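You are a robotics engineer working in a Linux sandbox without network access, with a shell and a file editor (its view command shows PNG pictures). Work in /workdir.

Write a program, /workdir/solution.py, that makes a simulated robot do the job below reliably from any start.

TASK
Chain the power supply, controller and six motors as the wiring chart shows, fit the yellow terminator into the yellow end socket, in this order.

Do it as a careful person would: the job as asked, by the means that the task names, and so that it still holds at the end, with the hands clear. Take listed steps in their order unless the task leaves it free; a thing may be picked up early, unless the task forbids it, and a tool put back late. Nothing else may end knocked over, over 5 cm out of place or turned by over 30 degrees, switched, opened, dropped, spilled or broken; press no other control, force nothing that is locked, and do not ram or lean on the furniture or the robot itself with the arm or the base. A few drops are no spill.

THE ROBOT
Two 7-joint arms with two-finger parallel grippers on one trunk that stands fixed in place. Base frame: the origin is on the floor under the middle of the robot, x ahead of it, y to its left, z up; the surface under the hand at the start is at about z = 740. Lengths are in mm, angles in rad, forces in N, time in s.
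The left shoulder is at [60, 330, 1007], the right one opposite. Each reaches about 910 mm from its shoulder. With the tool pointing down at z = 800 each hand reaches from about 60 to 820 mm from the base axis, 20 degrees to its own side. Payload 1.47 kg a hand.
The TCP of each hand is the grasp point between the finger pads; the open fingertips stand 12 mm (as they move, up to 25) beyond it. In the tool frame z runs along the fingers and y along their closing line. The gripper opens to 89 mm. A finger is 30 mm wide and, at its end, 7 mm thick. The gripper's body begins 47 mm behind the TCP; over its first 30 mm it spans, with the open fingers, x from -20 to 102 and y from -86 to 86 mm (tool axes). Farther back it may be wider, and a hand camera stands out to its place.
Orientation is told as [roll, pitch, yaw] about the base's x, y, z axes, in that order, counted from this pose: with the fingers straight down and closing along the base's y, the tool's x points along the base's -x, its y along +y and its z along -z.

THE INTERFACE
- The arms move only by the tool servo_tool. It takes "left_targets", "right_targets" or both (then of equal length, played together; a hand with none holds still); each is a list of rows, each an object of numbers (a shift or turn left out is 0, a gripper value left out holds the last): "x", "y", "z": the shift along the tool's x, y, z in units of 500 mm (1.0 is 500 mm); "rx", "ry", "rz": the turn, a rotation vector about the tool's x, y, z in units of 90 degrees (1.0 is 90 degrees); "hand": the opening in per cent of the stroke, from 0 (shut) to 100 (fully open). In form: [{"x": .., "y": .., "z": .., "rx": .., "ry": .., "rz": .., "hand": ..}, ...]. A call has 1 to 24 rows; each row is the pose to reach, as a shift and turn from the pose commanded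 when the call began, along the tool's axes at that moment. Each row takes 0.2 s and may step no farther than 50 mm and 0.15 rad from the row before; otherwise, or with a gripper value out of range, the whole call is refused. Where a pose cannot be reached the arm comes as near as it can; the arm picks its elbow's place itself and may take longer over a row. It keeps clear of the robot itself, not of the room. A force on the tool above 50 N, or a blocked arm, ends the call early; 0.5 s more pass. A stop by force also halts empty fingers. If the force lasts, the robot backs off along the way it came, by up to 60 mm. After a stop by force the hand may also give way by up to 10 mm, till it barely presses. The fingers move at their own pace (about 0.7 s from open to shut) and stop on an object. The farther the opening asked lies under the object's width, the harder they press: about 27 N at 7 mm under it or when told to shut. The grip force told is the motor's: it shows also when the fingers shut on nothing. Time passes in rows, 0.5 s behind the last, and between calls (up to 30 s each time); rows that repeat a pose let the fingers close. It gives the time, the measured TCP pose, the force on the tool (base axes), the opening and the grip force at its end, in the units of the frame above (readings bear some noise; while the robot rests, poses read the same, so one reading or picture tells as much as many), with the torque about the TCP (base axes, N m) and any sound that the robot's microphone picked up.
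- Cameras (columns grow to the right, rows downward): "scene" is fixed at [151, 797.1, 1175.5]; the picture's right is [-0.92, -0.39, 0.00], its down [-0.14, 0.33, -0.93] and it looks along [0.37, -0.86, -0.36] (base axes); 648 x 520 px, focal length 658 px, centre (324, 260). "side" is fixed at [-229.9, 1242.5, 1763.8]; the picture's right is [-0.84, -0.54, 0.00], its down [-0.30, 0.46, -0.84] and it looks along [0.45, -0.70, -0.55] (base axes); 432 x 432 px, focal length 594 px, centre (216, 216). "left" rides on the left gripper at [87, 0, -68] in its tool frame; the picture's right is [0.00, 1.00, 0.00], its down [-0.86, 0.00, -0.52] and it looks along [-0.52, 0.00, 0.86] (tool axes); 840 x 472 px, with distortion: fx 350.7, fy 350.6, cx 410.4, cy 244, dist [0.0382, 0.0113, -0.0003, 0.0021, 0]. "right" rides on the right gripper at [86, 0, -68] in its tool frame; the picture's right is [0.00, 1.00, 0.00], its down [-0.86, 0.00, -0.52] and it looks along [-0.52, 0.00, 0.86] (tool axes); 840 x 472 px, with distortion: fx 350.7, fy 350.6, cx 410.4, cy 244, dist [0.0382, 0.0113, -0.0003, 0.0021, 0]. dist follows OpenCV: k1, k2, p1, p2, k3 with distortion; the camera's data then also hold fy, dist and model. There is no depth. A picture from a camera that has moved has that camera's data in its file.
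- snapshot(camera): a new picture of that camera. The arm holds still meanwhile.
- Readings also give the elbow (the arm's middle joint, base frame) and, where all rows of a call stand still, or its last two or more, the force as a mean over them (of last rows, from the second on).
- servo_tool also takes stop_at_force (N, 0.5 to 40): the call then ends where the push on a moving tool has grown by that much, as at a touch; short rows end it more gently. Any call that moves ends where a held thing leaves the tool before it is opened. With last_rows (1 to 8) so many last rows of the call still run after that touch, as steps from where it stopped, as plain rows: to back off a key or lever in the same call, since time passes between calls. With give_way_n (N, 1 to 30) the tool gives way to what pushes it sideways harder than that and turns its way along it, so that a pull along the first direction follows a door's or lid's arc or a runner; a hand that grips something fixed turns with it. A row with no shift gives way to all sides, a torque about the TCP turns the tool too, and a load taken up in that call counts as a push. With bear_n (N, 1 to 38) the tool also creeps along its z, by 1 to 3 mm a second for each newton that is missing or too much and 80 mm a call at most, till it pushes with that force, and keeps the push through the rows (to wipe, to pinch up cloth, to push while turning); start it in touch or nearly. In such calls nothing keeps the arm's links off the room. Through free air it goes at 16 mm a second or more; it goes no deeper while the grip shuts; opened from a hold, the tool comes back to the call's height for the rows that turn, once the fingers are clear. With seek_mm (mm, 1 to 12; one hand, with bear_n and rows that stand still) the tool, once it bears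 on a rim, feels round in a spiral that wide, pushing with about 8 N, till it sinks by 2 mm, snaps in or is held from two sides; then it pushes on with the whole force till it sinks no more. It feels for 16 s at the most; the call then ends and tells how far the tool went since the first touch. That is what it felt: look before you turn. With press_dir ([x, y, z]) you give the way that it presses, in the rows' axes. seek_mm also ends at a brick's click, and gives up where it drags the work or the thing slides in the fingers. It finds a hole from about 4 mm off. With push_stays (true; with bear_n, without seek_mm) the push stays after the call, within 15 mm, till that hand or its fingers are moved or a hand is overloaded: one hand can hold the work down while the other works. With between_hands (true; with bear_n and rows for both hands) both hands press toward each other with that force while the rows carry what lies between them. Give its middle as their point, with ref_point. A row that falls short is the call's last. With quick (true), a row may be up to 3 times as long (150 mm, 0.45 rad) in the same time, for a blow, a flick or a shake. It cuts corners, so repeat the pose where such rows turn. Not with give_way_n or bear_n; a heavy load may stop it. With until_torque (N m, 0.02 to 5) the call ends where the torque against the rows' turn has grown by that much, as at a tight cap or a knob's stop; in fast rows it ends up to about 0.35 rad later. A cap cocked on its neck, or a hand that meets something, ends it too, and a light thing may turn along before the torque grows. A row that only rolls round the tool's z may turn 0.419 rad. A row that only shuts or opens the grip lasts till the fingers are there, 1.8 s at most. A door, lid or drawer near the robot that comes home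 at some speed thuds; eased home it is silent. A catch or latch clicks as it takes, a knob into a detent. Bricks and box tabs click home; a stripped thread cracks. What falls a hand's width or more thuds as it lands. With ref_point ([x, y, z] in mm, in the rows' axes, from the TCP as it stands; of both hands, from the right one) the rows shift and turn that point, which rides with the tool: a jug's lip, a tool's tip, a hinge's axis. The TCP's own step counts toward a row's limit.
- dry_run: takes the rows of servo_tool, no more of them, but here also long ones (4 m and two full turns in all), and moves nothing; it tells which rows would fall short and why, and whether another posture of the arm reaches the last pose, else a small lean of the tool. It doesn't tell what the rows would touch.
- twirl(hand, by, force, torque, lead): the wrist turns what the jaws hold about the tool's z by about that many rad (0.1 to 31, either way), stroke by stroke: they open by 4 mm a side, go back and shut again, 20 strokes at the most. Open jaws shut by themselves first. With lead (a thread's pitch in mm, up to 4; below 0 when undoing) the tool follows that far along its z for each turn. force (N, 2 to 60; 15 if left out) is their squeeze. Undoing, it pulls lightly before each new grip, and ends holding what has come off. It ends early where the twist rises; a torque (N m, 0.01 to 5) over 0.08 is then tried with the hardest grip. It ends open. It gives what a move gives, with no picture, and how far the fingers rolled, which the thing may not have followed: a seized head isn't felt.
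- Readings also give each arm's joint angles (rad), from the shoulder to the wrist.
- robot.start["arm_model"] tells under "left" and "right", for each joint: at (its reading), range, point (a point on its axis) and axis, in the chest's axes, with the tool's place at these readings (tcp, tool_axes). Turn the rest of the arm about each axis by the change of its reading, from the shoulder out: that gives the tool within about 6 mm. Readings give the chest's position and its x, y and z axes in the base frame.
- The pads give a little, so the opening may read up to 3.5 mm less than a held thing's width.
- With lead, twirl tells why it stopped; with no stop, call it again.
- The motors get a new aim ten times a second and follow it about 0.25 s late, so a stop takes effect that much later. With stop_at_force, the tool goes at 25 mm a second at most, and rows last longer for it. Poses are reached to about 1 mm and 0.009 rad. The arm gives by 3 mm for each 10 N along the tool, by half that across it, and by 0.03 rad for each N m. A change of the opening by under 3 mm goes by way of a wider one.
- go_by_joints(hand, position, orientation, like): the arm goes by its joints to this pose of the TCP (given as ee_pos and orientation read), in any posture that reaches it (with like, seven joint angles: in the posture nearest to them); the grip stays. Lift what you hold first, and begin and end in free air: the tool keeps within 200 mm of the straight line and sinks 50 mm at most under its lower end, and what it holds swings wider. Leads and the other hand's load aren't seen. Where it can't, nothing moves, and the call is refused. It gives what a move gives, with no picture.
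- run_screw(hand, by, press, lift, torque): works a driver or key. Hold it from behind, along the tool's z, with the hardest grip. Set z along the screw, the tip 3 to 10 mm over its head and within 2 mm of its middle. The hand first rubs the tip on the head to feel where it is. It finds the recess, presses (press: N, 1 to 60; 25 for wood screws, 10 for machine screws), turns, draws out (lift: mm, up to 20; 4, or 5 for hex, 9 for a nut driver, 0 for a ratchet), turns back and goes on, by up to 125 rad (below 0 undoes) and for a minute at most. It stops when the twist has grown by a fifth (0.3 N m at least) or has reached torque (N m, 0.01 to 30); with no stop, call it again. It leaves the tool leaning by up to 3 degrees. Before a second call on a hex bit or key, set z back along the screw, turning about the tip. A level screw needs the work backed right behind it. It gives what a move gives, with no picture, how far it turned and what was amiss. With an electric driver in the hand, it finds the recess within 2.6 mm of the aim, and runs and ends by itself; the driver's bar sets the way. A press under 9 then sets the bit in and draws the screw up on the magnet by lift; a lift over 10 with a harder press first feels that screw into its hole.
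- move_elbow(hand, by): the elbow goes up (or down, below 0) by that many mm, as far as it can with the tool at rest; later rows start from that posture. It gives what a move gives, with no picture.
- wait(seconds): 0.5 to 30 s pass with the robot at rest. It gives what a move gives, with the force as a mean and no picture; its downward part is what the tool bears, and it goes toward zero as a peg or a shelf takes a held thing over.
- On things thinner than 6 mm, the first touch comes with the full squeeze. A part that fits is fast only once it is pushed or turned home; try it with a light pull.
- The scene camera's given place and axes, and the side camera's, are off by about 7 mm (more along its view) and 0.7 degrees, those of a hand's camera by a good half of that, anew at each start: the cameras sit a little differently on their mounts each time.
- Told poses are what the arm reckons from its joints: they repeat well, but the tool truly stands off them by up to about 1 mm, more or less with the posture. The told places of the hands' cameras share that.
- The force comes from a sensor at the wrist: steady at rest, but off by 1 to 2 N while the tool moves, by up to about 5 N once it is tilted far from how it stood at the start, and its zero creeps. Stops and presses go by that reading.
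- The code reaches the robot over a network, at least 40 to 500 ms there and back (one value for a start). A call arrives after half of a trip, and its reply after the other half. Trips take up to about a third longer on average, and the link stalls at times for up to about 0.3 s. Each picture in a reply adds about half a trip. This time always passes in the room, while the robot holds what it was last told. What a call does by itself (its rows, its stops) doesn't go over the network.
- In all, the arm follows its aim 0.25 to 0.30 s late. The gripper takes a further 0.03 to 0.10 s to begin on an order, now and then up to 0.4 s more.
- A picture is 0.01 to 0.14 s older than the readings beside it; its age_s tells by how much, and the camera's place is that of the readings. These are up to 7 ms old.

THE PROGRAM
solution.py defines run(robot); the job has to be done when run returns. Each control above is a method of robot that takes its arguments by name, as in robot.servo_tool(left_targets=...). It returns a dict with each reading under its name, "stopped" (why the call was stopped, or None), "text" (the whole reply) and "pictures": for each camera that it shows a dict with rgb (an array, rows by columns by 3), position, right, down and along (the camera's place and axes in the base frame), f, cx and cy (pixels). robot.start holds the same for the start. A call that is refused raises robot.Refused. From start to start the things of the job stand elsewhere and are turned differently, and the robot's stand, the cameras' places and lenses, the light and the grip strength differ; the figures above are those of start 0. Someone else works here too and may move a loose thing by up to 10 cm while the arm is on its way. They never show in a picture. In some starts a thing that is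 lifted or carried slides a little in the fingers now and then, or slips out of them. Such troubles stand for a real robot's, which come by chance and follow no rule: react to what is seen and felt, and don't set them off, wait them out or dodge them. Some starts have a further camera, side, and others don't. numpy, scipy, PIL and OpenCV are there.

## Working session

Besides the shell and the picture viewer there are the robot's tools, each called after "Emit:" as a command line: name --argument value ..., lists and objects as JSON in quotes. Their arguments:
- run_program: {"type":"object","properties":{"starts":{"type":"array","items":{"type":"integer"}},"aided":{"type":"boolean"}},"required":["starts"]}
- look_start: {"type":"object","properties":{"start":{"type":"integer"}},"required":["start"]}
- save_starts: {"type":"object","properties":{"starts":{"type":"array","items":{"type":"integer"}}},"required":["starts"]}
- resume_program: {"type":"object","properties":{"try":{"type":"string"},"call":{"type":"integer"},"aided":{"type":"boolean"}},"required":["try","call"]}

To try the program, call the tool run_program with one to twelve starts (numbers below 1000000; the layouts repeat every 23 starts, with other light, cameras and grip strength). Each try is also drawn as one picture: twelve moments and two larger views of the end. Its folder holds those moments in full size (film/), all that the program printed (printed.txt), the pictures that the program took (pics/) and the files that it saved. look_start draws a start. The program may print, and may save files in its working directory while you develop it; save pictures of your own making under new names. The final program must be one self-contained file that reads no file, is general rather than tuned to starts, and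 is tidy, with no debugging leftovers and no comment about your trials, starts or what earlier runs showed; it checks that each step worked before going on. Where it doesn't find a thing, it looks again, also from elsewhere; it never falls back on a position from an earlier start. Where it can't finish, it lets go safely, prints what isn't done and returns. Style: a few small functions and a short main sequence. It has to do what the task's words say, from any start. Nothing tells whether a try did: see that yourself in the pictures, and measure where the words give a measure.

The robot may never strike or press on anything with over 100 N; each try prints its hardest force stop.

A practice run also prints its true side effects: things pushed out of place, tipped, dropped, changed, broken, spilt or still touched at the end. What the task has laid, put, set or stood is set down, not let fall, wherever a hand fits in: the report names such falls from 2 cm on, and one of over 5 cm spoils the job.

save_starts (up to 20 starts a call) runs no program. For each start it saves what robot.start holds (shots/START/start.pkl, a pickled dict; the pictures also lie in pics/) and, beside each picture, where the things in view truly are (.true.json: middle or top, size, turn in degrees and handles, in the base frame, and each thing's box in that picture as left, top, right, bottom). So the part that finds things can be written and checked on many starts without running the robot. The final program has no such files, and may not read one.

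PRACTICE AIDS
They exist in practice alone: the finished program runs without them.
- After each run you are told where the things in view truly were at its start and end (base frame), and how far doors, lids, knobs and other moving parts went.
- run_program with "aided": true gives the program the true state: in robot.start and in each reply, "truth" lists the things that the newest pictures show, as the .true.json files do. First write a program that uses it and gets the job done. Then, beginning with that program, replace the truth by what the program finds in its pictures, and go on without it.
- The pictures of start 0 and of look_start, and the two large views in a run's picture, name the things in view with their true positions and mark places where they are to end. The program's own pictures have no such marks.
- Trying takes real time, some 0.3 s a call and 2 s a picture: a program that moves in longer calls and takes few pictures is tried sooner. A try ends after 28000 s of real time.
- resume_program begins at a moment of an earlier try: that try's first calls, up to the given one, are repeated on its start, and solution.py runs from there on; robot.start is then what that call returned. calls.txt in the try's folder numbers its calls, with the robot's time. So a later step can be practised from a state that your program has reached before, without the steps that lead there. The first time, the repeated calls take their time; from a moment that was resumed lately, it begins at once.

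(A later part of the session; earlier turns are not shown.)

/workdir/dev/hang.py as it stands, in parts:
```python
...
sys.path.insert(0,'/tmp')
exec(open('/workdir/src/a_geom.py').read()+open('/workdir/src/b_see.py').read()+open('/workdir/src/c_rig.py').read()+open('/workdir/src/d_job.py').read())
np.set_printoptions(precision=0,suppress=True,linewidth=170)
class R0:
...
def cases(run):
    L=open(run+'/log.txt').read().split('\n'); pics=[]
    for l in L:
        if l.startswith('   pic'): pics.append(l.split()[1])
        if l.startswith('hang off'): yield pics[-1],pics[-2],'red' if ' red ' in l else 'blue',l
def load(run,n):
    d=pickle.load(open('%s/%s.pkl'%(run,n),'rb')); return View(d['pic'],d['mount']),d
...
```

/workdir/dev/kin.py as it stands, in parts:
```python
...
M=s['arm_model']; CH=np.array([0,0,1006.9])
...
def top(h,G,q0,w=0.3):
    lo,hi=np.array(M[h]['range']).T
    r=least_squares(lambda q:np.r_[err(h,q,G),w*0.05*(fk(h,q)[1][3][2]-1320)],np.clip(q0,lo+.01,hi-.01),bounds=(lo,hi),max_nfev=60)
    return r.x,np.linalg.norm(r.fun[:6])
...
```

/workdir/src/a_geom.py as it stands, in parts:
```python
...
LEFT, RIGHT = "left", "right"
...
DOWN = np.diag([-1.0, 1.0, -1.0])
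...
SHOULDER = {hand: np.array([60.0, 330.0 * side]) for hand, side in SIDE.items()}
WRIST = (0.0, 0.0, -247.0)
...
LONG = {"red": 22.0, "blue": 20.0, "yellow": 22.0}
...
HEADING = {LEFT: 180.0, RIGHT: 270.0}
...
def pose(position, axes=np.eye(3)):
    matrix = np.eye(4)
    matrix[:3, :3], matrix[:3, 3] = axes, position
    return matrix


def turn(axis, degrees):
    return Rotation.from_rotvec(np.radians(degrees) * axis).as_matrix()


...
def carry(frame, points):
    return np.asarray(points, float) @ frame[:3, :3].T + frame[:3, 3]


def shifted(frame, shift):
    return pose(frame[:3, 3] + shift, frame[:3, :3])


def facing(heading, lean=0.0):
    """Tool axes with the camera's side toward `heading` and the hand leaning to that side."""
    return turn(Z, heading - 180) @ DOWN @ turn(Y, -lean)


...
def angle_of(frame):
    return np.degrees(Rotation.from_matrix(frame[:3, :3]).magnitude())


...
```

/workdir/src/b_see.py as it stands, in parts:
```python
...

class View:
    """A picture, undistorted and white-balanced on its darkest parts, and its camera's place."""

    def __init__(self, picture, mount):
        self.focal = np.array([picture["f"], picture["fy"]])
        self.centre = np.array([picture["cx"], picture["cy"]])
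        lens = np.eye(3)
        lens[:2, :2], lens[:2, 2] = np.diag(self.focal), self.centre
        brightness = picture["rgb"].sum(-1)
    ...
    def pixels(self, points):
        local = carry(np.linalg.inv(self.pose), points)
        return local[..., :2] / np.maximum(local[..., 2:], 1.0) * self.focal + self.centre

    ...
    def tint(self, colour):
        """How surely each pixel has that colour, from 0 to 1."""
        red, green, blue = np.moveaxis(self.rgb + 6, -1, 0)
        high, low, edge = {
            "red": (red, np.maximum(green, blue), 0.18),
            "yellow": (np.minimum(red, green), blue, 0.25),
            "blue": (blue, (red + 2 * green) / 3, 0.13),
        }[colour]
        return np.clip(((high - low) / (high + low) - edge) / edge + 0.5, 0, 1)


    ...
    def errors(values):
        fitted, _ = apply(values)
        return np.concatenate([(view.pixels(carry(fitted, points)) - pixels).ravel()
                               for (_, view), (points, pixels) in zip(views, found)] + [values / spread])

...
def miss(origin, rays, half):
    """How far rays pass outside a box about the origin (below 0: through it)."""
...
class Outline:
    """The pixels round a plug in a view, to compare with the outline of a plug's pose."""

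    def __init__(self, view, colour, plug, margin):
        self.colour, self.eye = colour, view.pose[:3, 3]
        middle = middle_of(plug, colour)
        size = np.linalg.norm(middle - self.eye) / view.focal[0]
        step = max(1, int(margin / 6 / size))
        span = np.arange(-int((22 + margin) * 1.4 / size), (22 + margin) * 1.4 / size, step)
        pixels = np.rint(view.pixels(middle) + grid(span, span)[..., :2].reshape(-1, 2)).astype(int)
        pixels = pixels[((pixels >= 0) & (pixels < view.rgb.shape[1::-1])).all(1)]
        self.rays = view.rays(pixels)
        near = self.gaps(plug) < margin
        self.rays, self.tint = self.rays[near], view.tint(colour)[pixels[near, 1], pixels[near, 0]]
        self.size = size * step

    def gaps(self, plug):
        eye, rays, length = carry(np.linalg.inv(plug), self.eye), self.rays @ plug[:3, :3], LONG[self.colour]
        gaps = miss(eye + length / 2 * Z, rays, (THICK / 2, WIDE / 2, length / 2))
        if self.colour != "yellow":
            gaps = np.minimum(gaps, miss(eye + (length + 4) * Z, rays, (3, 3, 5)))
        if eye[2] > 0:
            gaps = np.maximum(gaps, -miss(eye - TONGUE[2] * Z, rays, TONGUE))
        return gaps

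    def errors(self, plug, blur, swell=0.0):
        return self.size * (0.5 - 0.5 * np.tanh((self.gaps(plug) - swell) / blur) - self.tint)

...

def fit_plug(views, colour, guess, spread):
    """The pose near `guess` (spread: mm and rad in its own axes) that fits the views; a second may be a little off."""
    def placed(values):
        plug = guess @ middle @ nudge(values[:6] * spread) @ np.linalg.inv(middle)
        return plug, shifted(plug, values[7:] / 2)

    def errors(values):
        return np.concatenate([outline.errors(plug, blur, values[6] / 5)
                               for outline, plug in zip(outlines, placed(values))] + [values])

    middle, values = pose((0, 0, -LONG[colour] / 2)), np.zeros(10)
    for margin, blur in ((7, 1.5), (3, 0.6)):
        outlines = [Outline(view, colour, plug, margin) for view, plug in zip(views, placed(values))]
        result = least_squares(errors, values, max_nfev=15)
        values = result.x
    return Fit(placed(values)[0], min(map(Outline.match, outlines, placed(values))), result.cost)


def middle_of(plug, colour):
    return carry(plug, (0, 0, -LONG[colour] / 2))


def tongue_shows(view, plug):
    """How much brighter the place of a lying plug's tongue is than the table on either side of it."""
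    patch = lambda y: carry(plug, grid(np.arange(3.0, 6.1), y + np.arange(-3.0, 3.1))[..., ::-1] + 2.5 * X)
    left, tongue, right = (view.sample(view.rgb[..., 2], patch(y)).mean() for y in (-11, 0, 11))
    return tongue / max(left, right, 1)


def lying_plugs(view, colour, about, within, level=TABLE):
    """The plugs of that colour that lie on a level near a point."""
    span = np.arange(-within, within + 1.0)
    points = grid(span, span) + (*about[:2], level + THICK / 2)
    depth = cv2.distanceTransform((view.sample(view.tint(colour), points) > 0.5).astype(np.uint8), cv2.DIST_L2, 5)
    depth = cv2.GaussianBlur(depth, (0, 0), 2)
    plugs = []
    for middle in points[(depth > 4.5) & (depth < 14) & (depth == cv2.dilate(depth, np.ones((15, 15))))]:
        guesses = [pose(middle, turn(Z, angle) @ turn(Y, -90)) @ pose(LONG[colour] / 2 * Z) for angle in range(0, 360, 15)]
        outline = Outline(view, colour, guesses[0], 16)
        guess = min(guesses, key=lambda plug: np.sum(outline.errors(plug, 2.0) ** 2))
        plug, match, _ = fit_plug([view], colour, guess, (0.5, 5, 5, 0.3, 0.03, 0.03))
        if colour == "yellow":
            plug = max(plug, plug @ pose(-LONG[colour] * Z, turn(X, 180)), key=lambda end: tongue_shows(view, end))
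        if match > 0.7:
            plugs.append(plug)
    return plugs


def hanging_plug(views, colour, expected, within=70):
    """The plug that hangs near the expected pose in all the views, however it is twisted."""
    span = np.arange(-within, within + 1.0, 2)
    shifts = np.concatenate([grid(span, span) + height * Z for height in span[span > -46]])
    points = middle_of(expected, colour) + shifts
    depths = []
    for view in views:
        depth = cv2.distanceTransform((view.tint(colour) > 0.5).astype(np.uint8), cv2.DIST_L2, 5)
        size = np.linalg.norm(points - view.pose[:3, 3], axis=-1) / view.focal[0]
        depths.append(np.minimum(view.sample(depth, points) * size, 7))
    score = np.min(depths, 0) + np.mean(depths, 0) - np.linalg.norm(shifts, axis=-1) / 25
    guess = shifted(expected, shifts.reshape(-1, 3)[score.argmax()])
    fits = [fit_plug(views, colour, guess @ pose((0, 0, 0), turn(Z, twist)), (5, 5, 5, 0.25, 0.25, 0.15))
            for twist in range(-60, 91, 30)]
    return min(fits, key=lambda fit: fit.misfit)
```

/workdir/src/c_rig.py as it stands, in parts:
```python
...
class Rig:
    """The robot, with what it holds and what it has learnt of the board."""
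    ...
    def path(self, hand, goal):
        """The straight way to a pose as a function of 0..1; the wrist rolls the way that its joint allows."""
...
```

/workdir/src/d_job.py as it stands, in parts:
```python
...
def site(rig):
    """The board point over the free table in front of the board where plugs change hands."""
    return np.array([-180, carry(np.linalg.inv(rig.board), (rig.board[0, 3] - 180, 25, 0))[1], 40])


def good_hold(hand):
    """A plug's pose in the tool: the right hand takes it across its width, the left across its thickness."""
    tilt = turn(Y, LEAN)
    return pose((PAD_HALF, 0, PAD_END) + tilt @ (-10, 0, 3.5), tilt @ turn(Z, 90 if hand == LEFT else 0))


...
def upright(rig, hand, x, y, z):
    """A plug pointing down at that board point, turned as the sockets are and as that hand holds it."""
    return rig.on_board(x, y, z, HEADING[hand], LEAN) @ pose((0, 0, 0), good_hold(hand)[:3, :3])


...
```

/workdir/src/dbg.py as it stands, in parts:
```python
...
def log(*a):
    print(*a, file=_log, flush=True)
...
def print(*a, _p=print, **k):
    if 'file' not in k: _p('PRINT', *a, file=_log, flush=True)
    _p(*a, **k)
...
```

View /workdir/v/out.png

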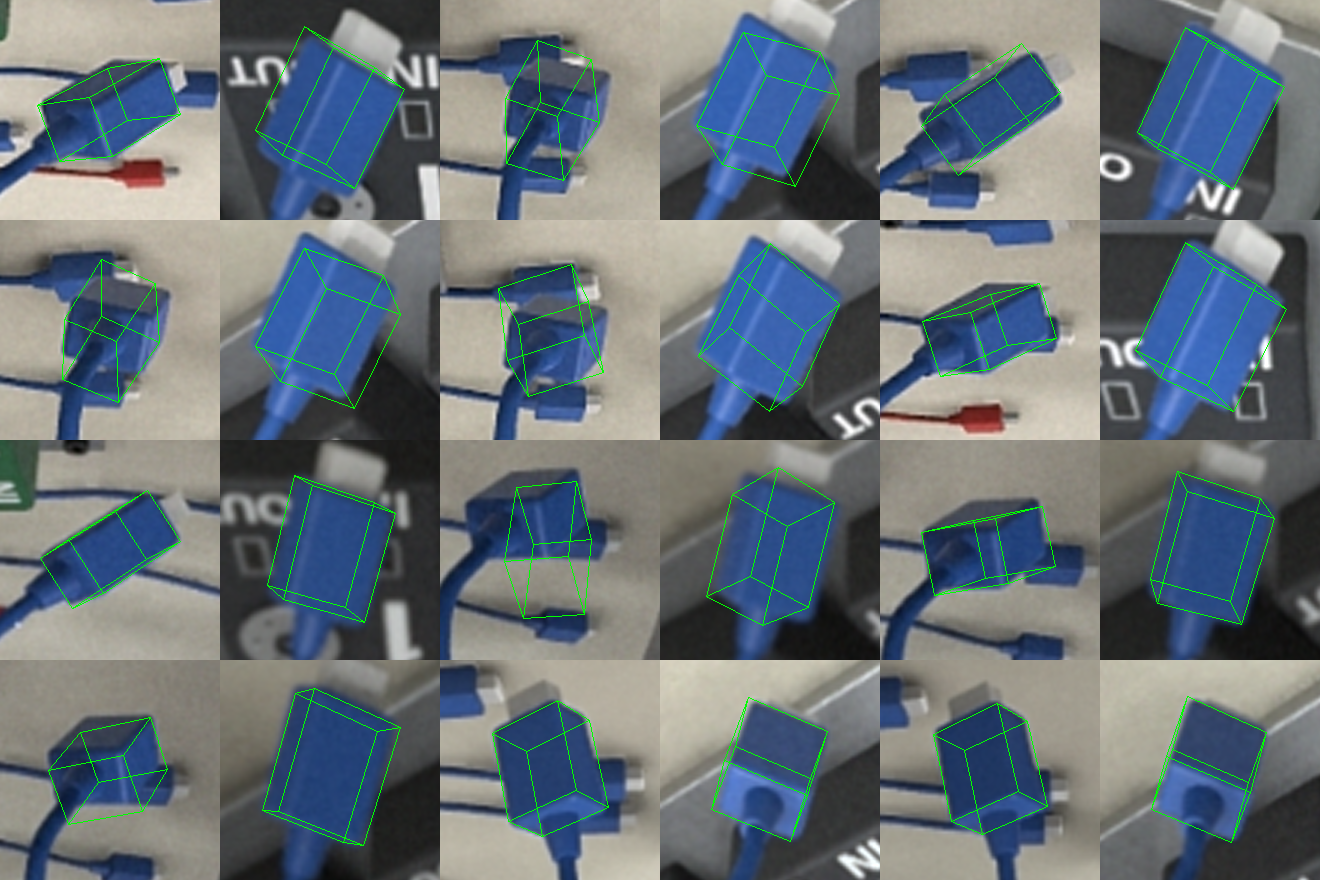

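```bash
cd /workdir; cp src/b_see.py src/b_see_v4.py; cp src/d_job.py src/d_job_v4.py; python3 - <<'E'
s=open('src/b_see.py').read()
old=s[s.index("    guess = shifted(expected, shifts.reshape(-1, 3)[score.argmax()])"):]
new='''    middle = points.reshape(-1, 3)[score.argmax()]
    outlines = [Outline(view, colour, centred(middle, DOWN, colour), 14) for view in views]
    tilts = [turn(turn(Z, way) @ X, tilt) for tilt in (30, 60) for way in range(0, 360, 30)] + [np.eye(3)]
    fits = []
    for twist in range(0, 180, 20):
        guesses = [centred(middle, tilt @ turn(Z, twist) @ DOWN, colour) for tilt in tilts]
        guess = min(guesses, key=lambda plug: sum(np.sum(outline.errors(plug, 2.0) ** 2) for outline in outlines))
        fits.append(fit_plug(views, colour, guess, (5, 5, 5, 0.3, 0.3, 0.15)))
    return min(fits, key=lambda fit: fit.misfit)


'''
s=s.replace(old,new)
s=s.replace('''def tongue_shows(''','''def centred(middle, axes, colour):
    """The pose of a plug with that middle."""
    return pose(middle, axes) @ pose(LONG[colour] / 2 * Z)


def tongue_shows(''')
s=s.replace("guesses = [pose(middle, turn(Z, angle) @ turn(Y, -90)) @ pose(LONG[colour] / 2 * Z) for angle in range(0, 360, 15)]","guesses = [centred(middle, turn(Z, angle) @ turn(Y, -90), colour) for angle in range(0, 360, 15)]")
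open('src/b_see.py','w').write(s)
E
python3 dev/hang.py runs/018_start5:4,5,6,7,8,9 runs/018_start4:2,3,5,6 runs/018_start17:3,4
```

```text
/018_start5 4 022r [-28.  47.  37.] m88 mis49 2.8s was m 90
/018_start5 5 024r [-1. 37.  9.] m81 mis84 2.4s was m 75
/018_start5 6 026r [-39.  41.  58.] m75 mis63 2.2s was m 63
/018_start5 7 028r [13. 37. 48.] m78 mis81 1.7s was m 73
/018_start5 8 030r [-56.  31. -77.] m74 mis78 2.0s was m 75
/018_start5 9 032r [-31.  51.  39.] m90 mis45 2.2s was m 92
/018_start4 2 018r [-31.  41.  54.] m93 mis34 2.1s was m 93
/018_start4 3 020r [-19.  57.  26.] m79 mis55 2.3s was m 58
/018_start4 5 024r [-19.  58.  26.] m78 mis53 2.7s was m 79
/018_start4 6 026r [-15.  53.  27.] m79 mis49 2.4s was m 81
018_start17 3 017r [11. -2. 33.] m77 mis59 2.4s was m 77
018_start17 4 019r [11. -4. 34.] m85 mis52 2.8s was m 84
```

View /workdir/v/out.png

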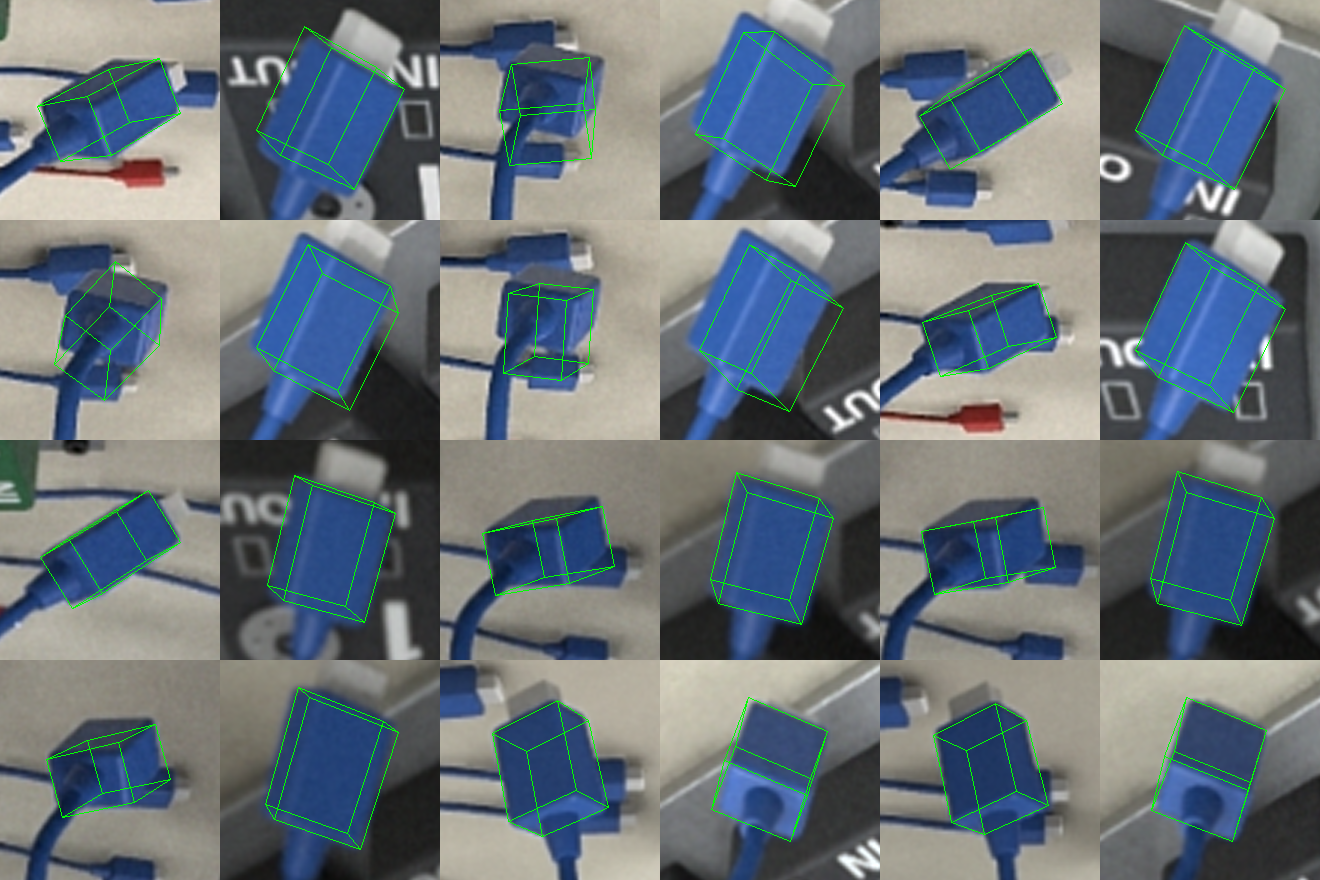

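```bash
cd /workdir; cat > /tmp/t.py <<'E'
import sys; sys.argv=['x']; sys.path.insert(0,'/workdir/dev')
from hang import *
ims=[]
for run,n in (('runs/018_start5','024r'),('runs/018_start4','026r'),('runs/018_start5','023l')):
    v,d=load(run,n); rig=R0(); rig.board=d['board']; c=v.pixels(carry(rig.board,site(rig)+(0,0,10))).astype(int)
    r,g,b=np.moveaxis(v.rgb+6,-1,0); low=(r+2*g)/3; idx=(b-low)/(b+low)
    sl=(slice(max(c[1]-70,0),max(c[1]-70,0)+140),slice(c[0]-70,c[0]+70))
    a=np.clip(v.rgb[sl],0,255).astype(np.uint8)[...,::-1]
    q=np.digitize(cv2.GaussianBlur(idx,(0,0),0.7)[sl],[-0.03,0.02,0.05,0.08,0.13,0.2]); pal=np.array([(0,0,0),(70,70,70),(255,0,0),(0,255,0),(0,255,255),(0,0,255),(255,255,255)],np.uint8)
    ims.append(cv2.resize(np.vstack([a,pal[q]]),None,fx=2.5,fy=2.5,interpolation=cv2.INTER_NEAREST))
cv2.imwrite('/workdir/v/out.png',np.hstack(ims))
E
python3 /tmp/t.py
```

```text
(no output)
```

View /workdir/v/out.png

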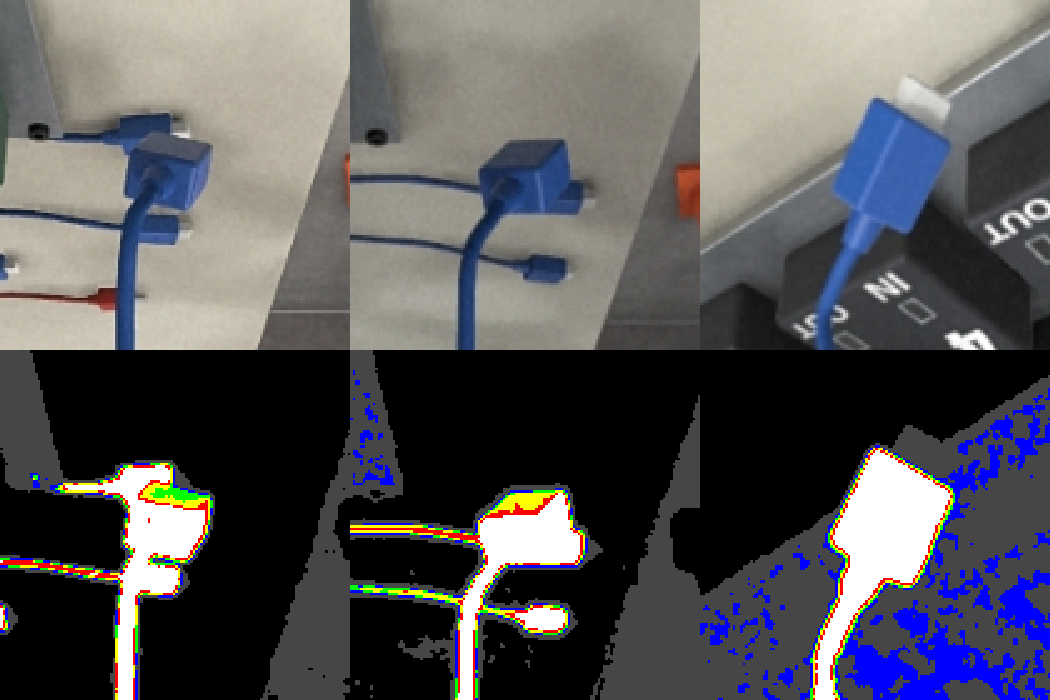

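```bash
cd /workdir; sed -i 's/"blue": (blue, (red + 2 \* green) \/ 3, 0.13)/"blue": (blue, (red + 2 * green) \/ 3, 0.08)/' src/b_see.py; python3 dev/hang.py runs/018_start5:4,5,6,7,8,9 runs/018_start4:2,3,5,6 runs/018_start17:3,4
cat > /tmp/t2.py <<'E'
import pickle,numpy as np,cv2,sys
sys.path.insert(0,'/workdir/src')
from a_geom import *
BALLS=[(0,0,8,22),(0,0,-25,25),(0,35,-70,28),(0,-35,-70,28),(0,0,-110,45),(0,0,-160,45),(0,0,-210,55),(0,0,-260,60),(88,0,-72,25),(65,0,-120,20)]
out=[]
for st,cam,hand in ((0,'side',LEFT),(0,'side',RIGHT),(0,'scene',LEFT),(0,'scene',RIGHT)):
    s=pickle.load(open('/workdir/shots/%d/start.pkl'%st,'rb')); p=s['pictures'][cam]
    T=pose(s[hand+'_ee_pos'],Rotation.from_euler('xyz',s[hand+'_orientation']).as_matrix()@DOWN)
    C=np.linalg.inv(pose(p['position'],np.column_stack([p[k] for k in('right','down','along')])))
    def px(P):
        q=carry(C,carry(T,P)); return q[:2]/q[2]*p['f']+(p['cx'],p['cy']),p['f']/q[2]
    c,sc=px((20,0,-130)); k=1.4/sc; M=np.array([[k,0,180-k*c[0]],[0,k,300-k*c[1]]])
    im=cv2.warpAffine(p['rgb'][...,::-1].copy(),M,(360,600),flags=cv2.INTER_CUBIC)
    for *b,r in BALLS:
        u,s2=px(b); cv2.circle(im,tuple(map(int,(u-c)*k+(180,300))),int(r*s2*k),(0,0,255),1)
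    out.append(im)
cv2.imwrite('/workdir/v/out.png',np.hstack(out))
E
python3 /tmp/t2.py
```

```text
/018_start5 4 022r [-28.  45.  34.] m88 mis54 3.4s was m 90
/018_start5 5 024r [17. 24. 58.] m72 mis87 3.1s was m 75
/018_start5 6 026r [-33.  30.  40.] m69 mis105 2.4s was m 63
/018_start5 7 028r [16. 29. 56.] m71 mis79 3.0s was m 73
/018_start5 8 030r [18. 20. 54.] m68 mis86 2.8s was m 75
/018_start5 9 032r [-32.  47.  33.] m88 mis50 2.3s was m 92
/018_start4 2 018r [-32.  40.  53.] m90 mis43 3.4s was m 93
/018_start4 3 020r [-19.  53.  23.] m75 mis59 3.0s was m 58
/018_start4 5 024r [-19.  55.  24.] m76 mis57 3.1s was m 79
/018_start4 6 026r [-13.  46.  23.] m80 mis54 2.2s was m 81
018_start17 3 017r [11.  0. 37.] m74 mis63 2.9s was m 77
018_start17 4 019r [10. -3. 33.] m80 mis55 2.8s was m 84
```

View /workdir/v/out.png

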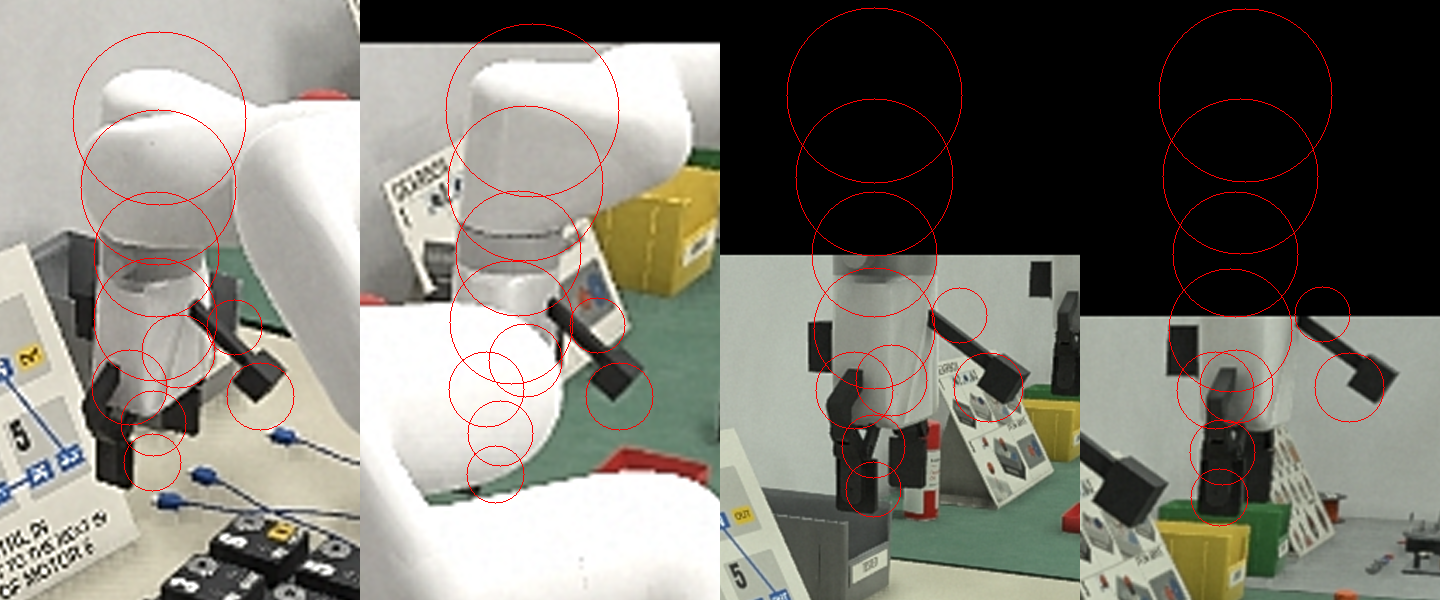

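```bash
cd /workdir; python3 - <<'E'
s=open('src/b_see.py').read()
s=s.replace('''    def __init__(self, view, colour, plug, margin):
        self.colour, self.eye = colour, view.pose[:3, 3]''','''    def __init__(self, view, colour, plug, margin, clutter=0.0):
        self.colour, self.eye = colour, view.pose[:3, 3]''')
s=s.replace("        self.size = size * step\n","        self.weight = size * step * (1 - clutter * self.tint)\n")
s=s.replace("return self.size * (0.5","return self.weight * (0.5")
s=s.replace("def fit_plug(views, colour, guess, spread):","def fit_plug(views, colour, guess, spread, clutter=0.0):")
s=s.replace("Outline(view, colour, plug, margin) for view","Outline(view, colour, plug, margin, clutter) for view")
s=s.replace("centred(middle, DOWN, colour), 14)","centred(middle, DOWN, colour), 14, CL)")
s=s.replace("(5, 5, 5, 0.3, 0.3, 0.15))","(5, 5, 5, 0.3, 0.3, 0.15), CL)")
s=s.replace("miss(eye + (length + 4) * Z, rays, (3, 3, 5))","miss(eye + (length + 5) * Z, rays, (2.3, 2.3, 7))")
s=s.replace("class View:","import os; CL=float(os.environ.get('CL',.6))\nclass View:")
open('src/b_see.py','w').write(s)
E
for c in 0.75 0.5; do CL=$c python3 dev/hang.py runs/018_start5:4,5,6,7,8,9 runs/018_start4:2,3,5,6 runs/018_start17:3,4; done
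```

```text
/018_start5 4 022r [-27.  44.  31.] m84 mis10 3.0s was m 90
/018_start5 5 024r [-15.  52.  -5.] m71 mis10 2.7s was m 75
/018_start5 6 026r [-34.  34.  37.] m65 mis27 2.3s was m 63
/018_start5 7 028r [-16.  50.  -8.] m68 mis10 2.6s was m 73
/018_start5 8 030r [-19.  49. -18.] m54 mis14 2.6s was m 75
/018_start5 9 032r [-30.  45.  31.] m85 mis10 2.5s was m 92
/018_start4 2 018r [-31.  41.  52.] m85 mis8 2.3s was m 93
/018_start4 3 020r [-16.  53.  23.] m76 mis11 2.4s was m 58
/018_start4 5 024r [-16.  54.  23.] m79 mis9 2.3s was m 79
/018_start4 6 026r [-14.  47.  22.] m78 mis9 2.7s was m 81
018_start17 3 017r [10. -4. 27.] m76 mis11 2.4s was m 77
018_start17 4 019r [ 9. -5. 29.] m78 mis11 2.0s was m 84
/018_start5 4 022r [-28.  44.  32.] m85 mis22 2.7s was m 90
/018_start5 5 024r [-15.  51.  -6.] m70 mis25 2.6s was m 75
/018_start5 6 026r [-38.  38.  54.] m74 mis25 2.7s was m 63
/018_start5 7 028r [-13.  40. -22.] m65 mis31 2.0s was m 73
/018_start5 8 030r [-10.  57.   7.] m65 mis31 2.7s was m 75
/018_start5 9 032r [-31.  46.  32.] m86 mis21 3.1s was m 92
/018_start4 2 018r [-31.  41.  53.] m87 mis19 2.8s was m 93
/018_start4 3 020r [-17.  53.  22.] m77 mis23 2.2s was m 58
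/018_start4 5 024r [-17.  53.  22.] m79 mis23 2.7s was m 79
/018_start4 6 026r [-15.  46.  19.] m81 mis23 3.0s was m 81
018_start17 3 017r [10. -3. 28.] m75 mis24 2.6s was m 77
018_start17 4 019r [ 9. -4. 29.] m79 mis22 2.2s was m 84
```

View /workdir/v/out.png

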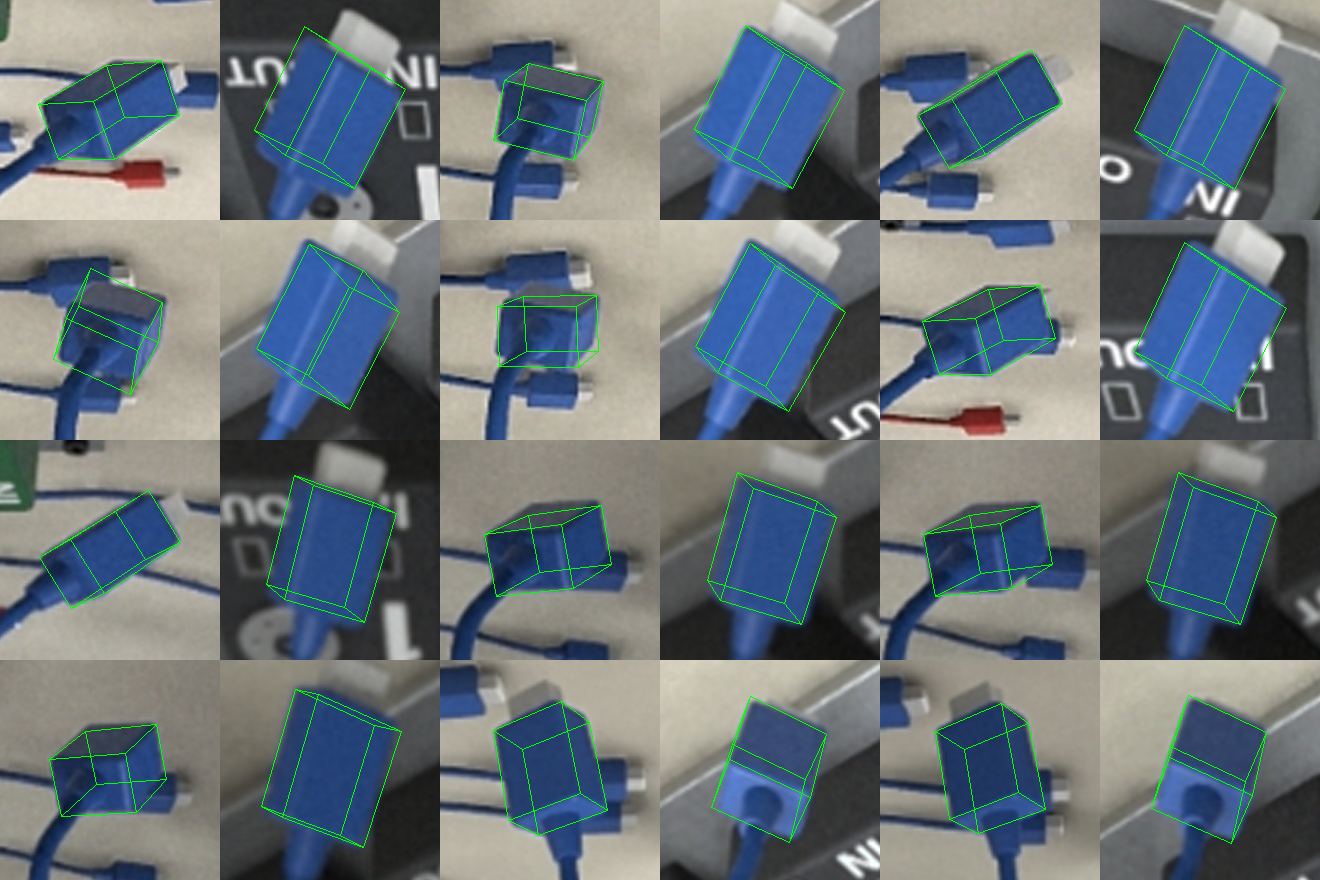

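```bash
cd /workdir; cat > dev/regress.py <<'E'
import sys,pickle,os,numpy as np
def ns(see):
    g={}; exec(open('/workdir/src/a_geom.py').read()+open('/workdir/src/'+see).read()+open('/workdir/src/c_rig.py').read()+open('/workdir/src/d_job_v4.py').read(),g); return g
O,N=ns('b_see_v4.py'),ns('b_see.py'); globals().update({k:v for k,v in O.items() if not k.startswith('__')})
np.set_printoptions(precision=1,suppress=True,linewidth=170)
class R0: on_board=Rig.on_board
def diff(a,b,colour):
    b=min(b,b@pose((0,0,0),turn(Z,180)),key=lambda e:angle_of(a.T@e))
    return np.r_[(a[:3,:3].T@(middle_of(b,colour)-middle_of(a,colour))),Rotation.from_matrix(a[:3,:3].T@b[:3,:3]).as_rotvec(degrees=True)]
res={'hang':[],'heldl':[],'heldr':[],'close':[]}
for run in sys.argv[1:]:
    pics=[]
    for l in open(run+'/log.txt'):
        if l.startswith('   pic'): pics.append(l.split()[1]); continue
        if not l.startswith(('hang off','held','close')) or 'yellow' in l: continue
        colour='red' if ' red ' in l else 'blue'; hand=LEFT if pics[-1][-1]=='l' else RIGHT
        D=[pickle.load(open('%s/%s.pkl'%(run,n),'rb')) for n in pics[:-3:-1]]; rig=R0(); rig.board=D[0]['board']; out=[]
        at=np.array(l.split(' at [')[1].split(']')[0].split(),float)
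        for g in (O,N):
            V=[g['View'](d['pic'],d['mount']) for d in D]
            if l.startswith('hang'):
                s=site(rig); s[2]=15 if '015' in run else 40; key='hang'; out.append(g['hanging_plug'](V,colour,upright(rig,hand,*s)))
            elif l.startswith('held'):
                key='held'+hand[0]; out.append(g['fit_plug'](V[:1],colour,D[0]['at'][hand]@good_hold(hand),(0.3,2,4,0.04,0.01,0.01) if hand==LEFT else (2,0.3,4,0.01,0.06,0.01)))
            else:
                key='close'; f=g['lying_plugs'](V[0],colour,at,25); out.append((min(f,key=lambda p:np.linalg.norm(middle_of(p,colour)-at)),1) if f else None)
        if None in out: print(run,pics[-1],'none',[o is None for o in out]); continue
        d=diff(out[0][0],out[1][0],colour); res[key].append(np.r_[d,100*out[0][1],100*out[1][1]])
        if np.abs(d[3:]).max()>7 or np.abs(d[:3]).max()>1.5: print(run,key,pics[-1],res[key][-1])
for k,v in res.items():
    if v: print(k,len(v),'mean',np.mean(v,0),'sd',np.std(v,0),'min match',np.min(v,0)[6:])
E
(python3 dev/regress.py runs/015_start12 runs/015_start19 > /tmp/a.txt &  python3 dev/regress.py runs/015_start15 runs/015_start5 > /tmp/b.txt; wait); cat /tmp/a.txt /tmp/b.txt
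```

```text
runs/015_start12 heldl 026l [-0.  -1.9 -1.  -0.9  0.   0.  92.5 88.2]
runs/015_start12 heldr 056r [ 1.6  0.1 -0.8  0.2 -0.  -0.1 91.3 85.5]
runs/015_start12 heldl 079l [-0.  -1.6 -0.9 -0.4  0.  -0.  91.7 85.1]
runs/015_start19 heldl 026l [-0.  -2.6 -1.4 -0.9 -0.  -0.  94.  90.5]
runs/015_start19 heldl 080l [ 0.  -2.2 -1.3 -2.3 -0.2 -0.  86.1 83.4]
hang 29 mean [-0.1  0.1 -0.1  0.4 -0.3  0.4 93.8 90.3] sd [0.3 0.1 0.3 0.6 1.7 1.  2.3 5.9] min match [82.8 71. ]
heldl 28 mean [-0.  -0.7 -0.4 -0.9  0.   0.  93.4 91. ] sd [0.  0.8 0.5 0.6 0.1 0.  3.5 5. ] min match [86.1 82.3]
heldr 29 mean [ 0.9 -0.  -0.4  0.  -0.6 -0.  95.1 92.8] sd [0.4 0.  0.1 0.1 0.4 0.  2.8 3.7] min match [85.4 83.1]
close 14 mean [  0.1  -0.   -0.1   0.5   0.1   0.  100.  100. ] sd [0.  0.  0.  0.2 0.2 0.2 0.  0. ] min match [100. 100.]
runs/015_start15 heldr 024r [ 1.6  0.1 -0.7  0.  -0.  -0.  96.5 95. ]
runs/015_start15 heldl 026l [ 0.  -1.8 -0.9 -0.7 -0.1 -0.  97.2 89.1]
runs/015_start15 heldr 034r [ 1.6  0.1 -0.7  0.1  0.1 -0.  92.1 88.7]
runs/015_start15 heldl 036l [-0.  -1.7 -0.9 -0.6  0.  -0.  96.5 90.9]
runs/015_start15 heldr 044r [ 1.5  0.  -0.7  0.  -0.1 -0.  92.2 88.7]
runs/015_start15 heldl 057l [ 0.  -2.1 -1.  -0.3 -0.1 -0.  94.4 85. ]
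runs/015_start15 hang 079r [  0.7  -0.1   0.3 -22.6  30.6 -81.6  91.   81.3]
runs/015_start15 heldr 084r [ 1.6 -0.  -0.9 -0.2 -1.1  0.1 93.7 89.9]
runs/015_start15 heldl 085l [ 0.  -2.1 -1.1 -0.7  0.  -0.  96.  87.1]
runs/015_start5 hang 020l [-0.7  0.3 -2.   0.1 -0.1 -1.4 92.7 73.7]
runs/015_start5 heldl 058l [ 0.  -1.9 -1.3 -0.9 -0.2 -0.  87.1 78.1]
runs/015_start5 heldr 059r [ 1.7 -0.  -0.8  0.2 -0.7 -0.  92.2 84.3]
runs/015_start5 hang 082r [ 0.5  0.2 -0.2  0.5 44.3 -1.9 93.2 87.2]
runs/015_start5 heldr 087r [ 1.5 -0.  -0.9 -0.2 -1.5  0.  94.4 91.7]
hang 29 mean [-0.   0.1  0.  -0.3  2.7 -2.8 90.8 86.4] sd [ 0.3  0.1  0.6  4.3  9.8 15.   3.8  6.6] min match [83.8 72.9]
heldl 29 mean [ 0.  -1.1 -0.6 -0.8 -0.   0.  94.3 90.8] sd [0.  0.5 0.3 0.4 0.1 0.  3.9 6.2] min match [81.1 73.3]
heldr 28 mean [ 1.1  0.  -0.6 -0.  -0.7  0.  95.1 93.1] sd [0.4 0.  0.2 0.1 0.5 0.  2.1 3.3] min match [89.2 84.3]
close 14 mean [  0.1  -0.   -0.1   0.3  -0.1  -0.  100.  100. ] sd [0.  0.  0.1 0.1 0.1 0.2 0.  0. ] min match [100. 100.]
```

```bash
cd /workdir; python3 - <<'E'
import sys; sys.argv=['x']; sys.path.insert(0,'/workdir/dev')
from hang import *
for run,n in (('runs/015_start15','079r'),('runs/015_start5','082r'),('runs/015_start5','020l')):
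    print(run,[i for i,c in enumerate(cases(run)) if c[0]==n])
E
CL=0.6 python3 dev/hang.py runs/015_start15:13,12 runs/015_start5:12,13,2,3
```

```text
runs/015_start15 [12]
runs/015_start5 [13]
runs/015_start5 [2]
015_start15 12 079r [-24. -33.  79.] m81 mis12 1.6s was m 91
015_start15 13 082l [ 1. -1.  4.] m87 mis14 1.7s was m 94
/015_start5 2 020l [ 3. -1. -4.] m74 mis16 2.2s was m 93
/015_start5 3 023r [ 2.  6. -4.] m83 mis14 2.2s was m 85
/015_start5 12 068l [ 2. -1. -5.] m75 mis14 1.5s was m 86
/015_start5 13 082r [  1. -46.   1.] m87 mis13 1.7s was m 93
```

View /workdir/v/out.png

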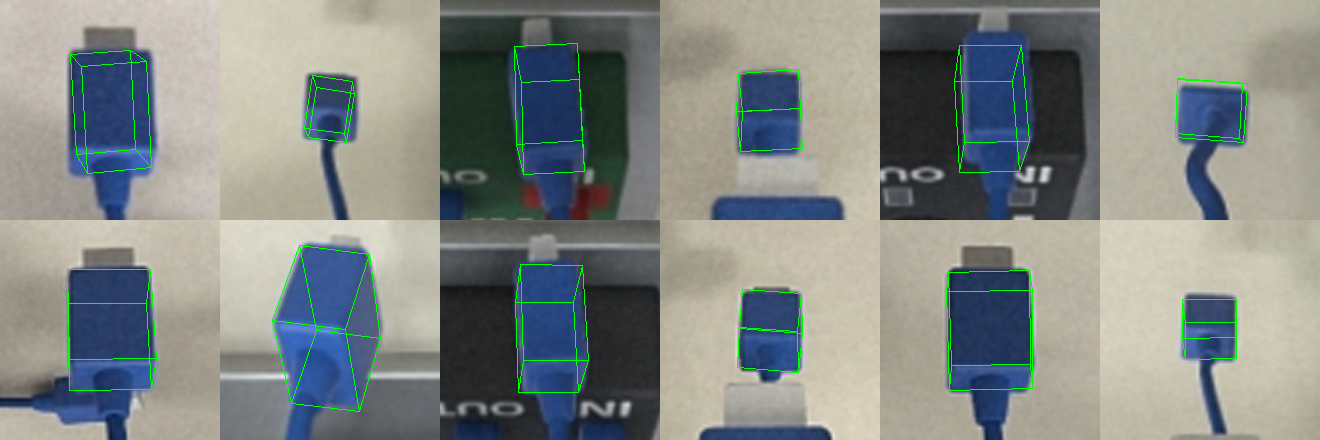

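```bash
cd /workdir; cat > /tmp/t3.py <<'E'
import sys; sys.path.insert(0,'/workdir/dev')
from kin import *
print(np.array(M[LEFT]['range']).T, np.array(M[RIGHT]['range']).T)
def grasp(hand,p,yaw,tx,ty):
    A=turn(Z,HEADING[hand]); R=A@Rotation.from_euler('ZXY',(yaw,tx,ty),degrees=True).as_matrix()@A.T@facing(HEADING[hand],35)
    return pose(p,R)@pose((-3,0,-25))
def follow(hand,p,yaw,tx,ty):
    G=grasp(hand,p,0,0,0); G[2,3]+=0
    q=np.array([0.8,-.4,0,2.5,.7,.8,1.7]) if hand==RIGHT else np.array([1.2,-.5,.2,2.7,-.7,.9,-1.3])
    for f in np.linspace(0,1,5):
        G=grasp(hand,p,f*yaw,f*tx,f*ty); q,e=top(hand,G,q)
    w=carry(G,WRIST); return '(%d,%d,%d) d%.0f e%.0f q%s'%(yaw,tx,ty,np.linalg.norm(w-(*SHOULDER[hand],1007)),e,q[3:])
for x in (257,507):
    print('R',x,*[follow(RIGHT,(x,25,890),*a) for a in ((0,0,0),(0,0,40),(20,0,40),(20,-25,40),(20,25,40),(0,40,0),(0,-40,0),(30,-40,0),(-25,0,0))],sep='\n  ')
    print('L',x,*[follow(LEFT,(x,y,890),*a) for y,a in ((25,(0,0,0)),(25,(0,40,0)),(-50,(0,40,0)),(-50,(10,50,0)),(-50,(-20,0,30)),(25,(0,-25,0)),(25,(-25,-30,0)))],sep='\n  ')
E
python3 /tmp/t3.py
```

```text
[[-3.1 -2.  -3.1 -0.1 -3.1 -1.7 -3.1]
 [ 3.1  2.1  3.1  3.2  3.1  3.1  3.1]] [[-3.1 -2.  -3.1 -0.1 -3.1 -1.7 -3.1]
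 [ 3.1  2.1  3.1  3.2  3.1  3.1  3.1]]
R
  257
  (0,0,0) d302 e0 q[2.8 1.  0.4 1.7]
  (0,0,40) d222 e0 q[2.9 2.  1.1 0.4]
  (20,0,40) d310 e0 q[2.7 1.5 1.3 0.5]
  (20,-25,40) d341 e0 q[2.6 1.4 1.4 0.9]
  (20,25,40) d280 e0 q[ 2.8  1.7  1.3 -0. ]
  (0,40,0) d215 e0 q[ 3.   1.  -0.7  1.8]
  (0,-40,0) d400 e0 q[2.4 1.  1.2 1.8]
  (30,-40,0) d499 e0 q[2.  0.7 1.5 1.6]
  (-25,0,0) d275 e0 q[2.9 0.5 0.1 2.7]
L
  257
  (0,0,0) d326 e0 q[ 2.7 -0.8  0.9 -1.3]
  (0,40,0) d175 e0 q[ 2.9 -2.2  0.1  0.2]
  (0,40,0) d246 e0 q[ 2.8 -2.   0.3  0.1]
  (10,50,0) d239 e0 q[ 2.8 -2.   0.5  0.4]
  (-20,0,30) d298 e0 q[ 2.7 -1.6  1.  -0.7]
  (0,-25,0) d411 e0 q[ 2.4 -0.7  1.3 -1.5]
  (-25,-30,0) d351 e0 q[ 2.6 -0.9  1.1 -1.7]
R
  507
  (0,0,0) d502 e0 q[2.1 0.8 0.7 1.5]
  (0,0,40) d459 e0 q[2.2 1.6 1.2 0.6]
  (20,0,40) d549 e0 q[1.8 1.3 1.5 0.7]
  (20,-25,40) d580 e0 q[1.7 1.2 1.6 1.2]
  (20,25,40) d519 e0 q[1.9 1.4 1.4 0.2]
  (0,40,0) d368 e0 q[ 2.2  2.4  0.1 -0.2]
  (0,-40,0) d627 e0 q[1.4 0.8 1.5 1.9]
  (30,-40,0) d714 e5 q[0.4 0.  2.1 2. ]
  (-25,0,0) d452 e0 q[2.2 0.9 0.3 1.9]
L
  507
  (0,0,0) d437 e0 q[ 2.3 -0.9  0.5 -1.7]
  (0,40,0) d339 e0 q[ 2.6 -0.5 -0.5 -2. ]
  (0,40,0) d380 e0 q[ 2.1 -3.1  0.   0.8]
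  (10,50,0) d357 e0 q[ 2.2 -3.   0.2  1. ]
  (-20,0,30) d367 e0 q[ 2.3 -2.3  0.6 -0.5]
  (0,-25,0) d503 e0 q[ 2.  -0.9  1.  -1.8]
  (-25,-30,0) d437 e0 q[ 2.3 -1.2  0.7 -2. ]
```

```bash
cd /workdir; ls shots | tr '\n' ' '; ls shots/0 shots/0/pics 2>/dev/null | tr '\n' ' '; python3 - <<'E'
import json,glob
f=glob.glob('/workdir/shots/0/**/*.true.json',recursive=True); print(f)
d=json.load(open(f[0])); t=d if isinstance(d,list) else d.get('things',d)
for x in t[:40]: print({k:x[k] for k in x if k in('name','centre','yaw','size','top')}) if 'lead' not in x['name'] and 'plug' not in x['name'] else None
E
grep -h '^board' runs/01[5-8]*/log.txt | awk '!s[substr($0,1,14)]++'
```

```text
0 1 10 11 12 13 14 15 16 17 18 19 2 20 21 22 3 4 5 6 7 8 9 shots/0: pics start.pkl  shots/0/pics: 000_left.json 000_left.png 000_left.true.json 000_right.json 000_right.png 000_right.true.json 000_scene.json 000_scene.png 000_scene.true.json 000_side.json 000_side.png 000_side.true.json ['/workdir/shots/0/pics/000_side.true.json', '/workdir/shots/0/pics/000_scene.true.json', '/workdir/shots/0/pics/000_right.true.json', '/workdir/shots/0/pics/000_left.true.json']
board [487.4  82.4 785. ] -0.20 [ 3.9  5.5 -3.8] [-1.9  1.3  4.1]
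board [436.7 181.5 785. ] -0.09 [-0.9  0.8 -5.8] [ 3.1  2.1 -2.5]
board [437.2  31.6 785. ] 0.11 [-2.5  2.5 -6.6] [-2.4  4.4 -4.3]
board [686.7  81.9 785. ] -0.21 [  2.4  -0.8 -10.5] [ 0.8  3.9 -5.1]
board [486.7 233.  785. ] 0.01 [ 2.1 -0.1  3.7] [ 4.3 -0.9  3.1]
board [636.1 131.6 785. ] 0.04 [ 0.1  6.6 -5.7] [ 0.7  3.6 -4.8]
board [436.5 181.4 785. ] -0.00 [-0.9  1.3 -5.8] [ 3.3  2.2 -2.3]
board [686.6  81.8 785. ] -0.20 [  2.8  -0.9 -10.5] [ 0.5  3.4 -4.9]
board [486.8 232.9 785. ] -0.00 [ 2.1 -0.2  3.9] [ 4.3 -0.9  3.1]
board [635.9 131.6 785. ] 0.07 [-0.   6.6 -5.7] [ 0.6  3.7 -4.7]
board [437.1  31.6 785. ] 0.09 [-2.2  2.7 -6.5] [-2.3  4.4 -4.1]
board [487. 233. 785.] -0.09 [ 2.2 -0.2  3.9] [ 4.1 -0.8  3.2]
board [486.  132.8 785. ] 0.41 [-6.6 -3.5 -0.3] [-3.6  3.9  0. ]
board [436.4 181.4 785. ] 0.03 [-0.8  1.  -5.6] [ 3.2  2.2 -2.5]
board [686.5  81.9 785. ] -0.17 [  2.7  -0.9 -10.5] [ 0.6  3.8 -5.2]
board [486.9 233.  785. ] -0.03 [ 2.2 -0.3  4. ] [ 4.2 -0.9  3.3]
board [486.2 132.9 785. ] 0.35 [-6.4 -3.7 -0.3] [-3.4  4.5  0.1]
board [635.8 131.8 785. ] 0.15 [-0.1  6.7 -5.6] [ 0.7  3.4 -4.5]
```

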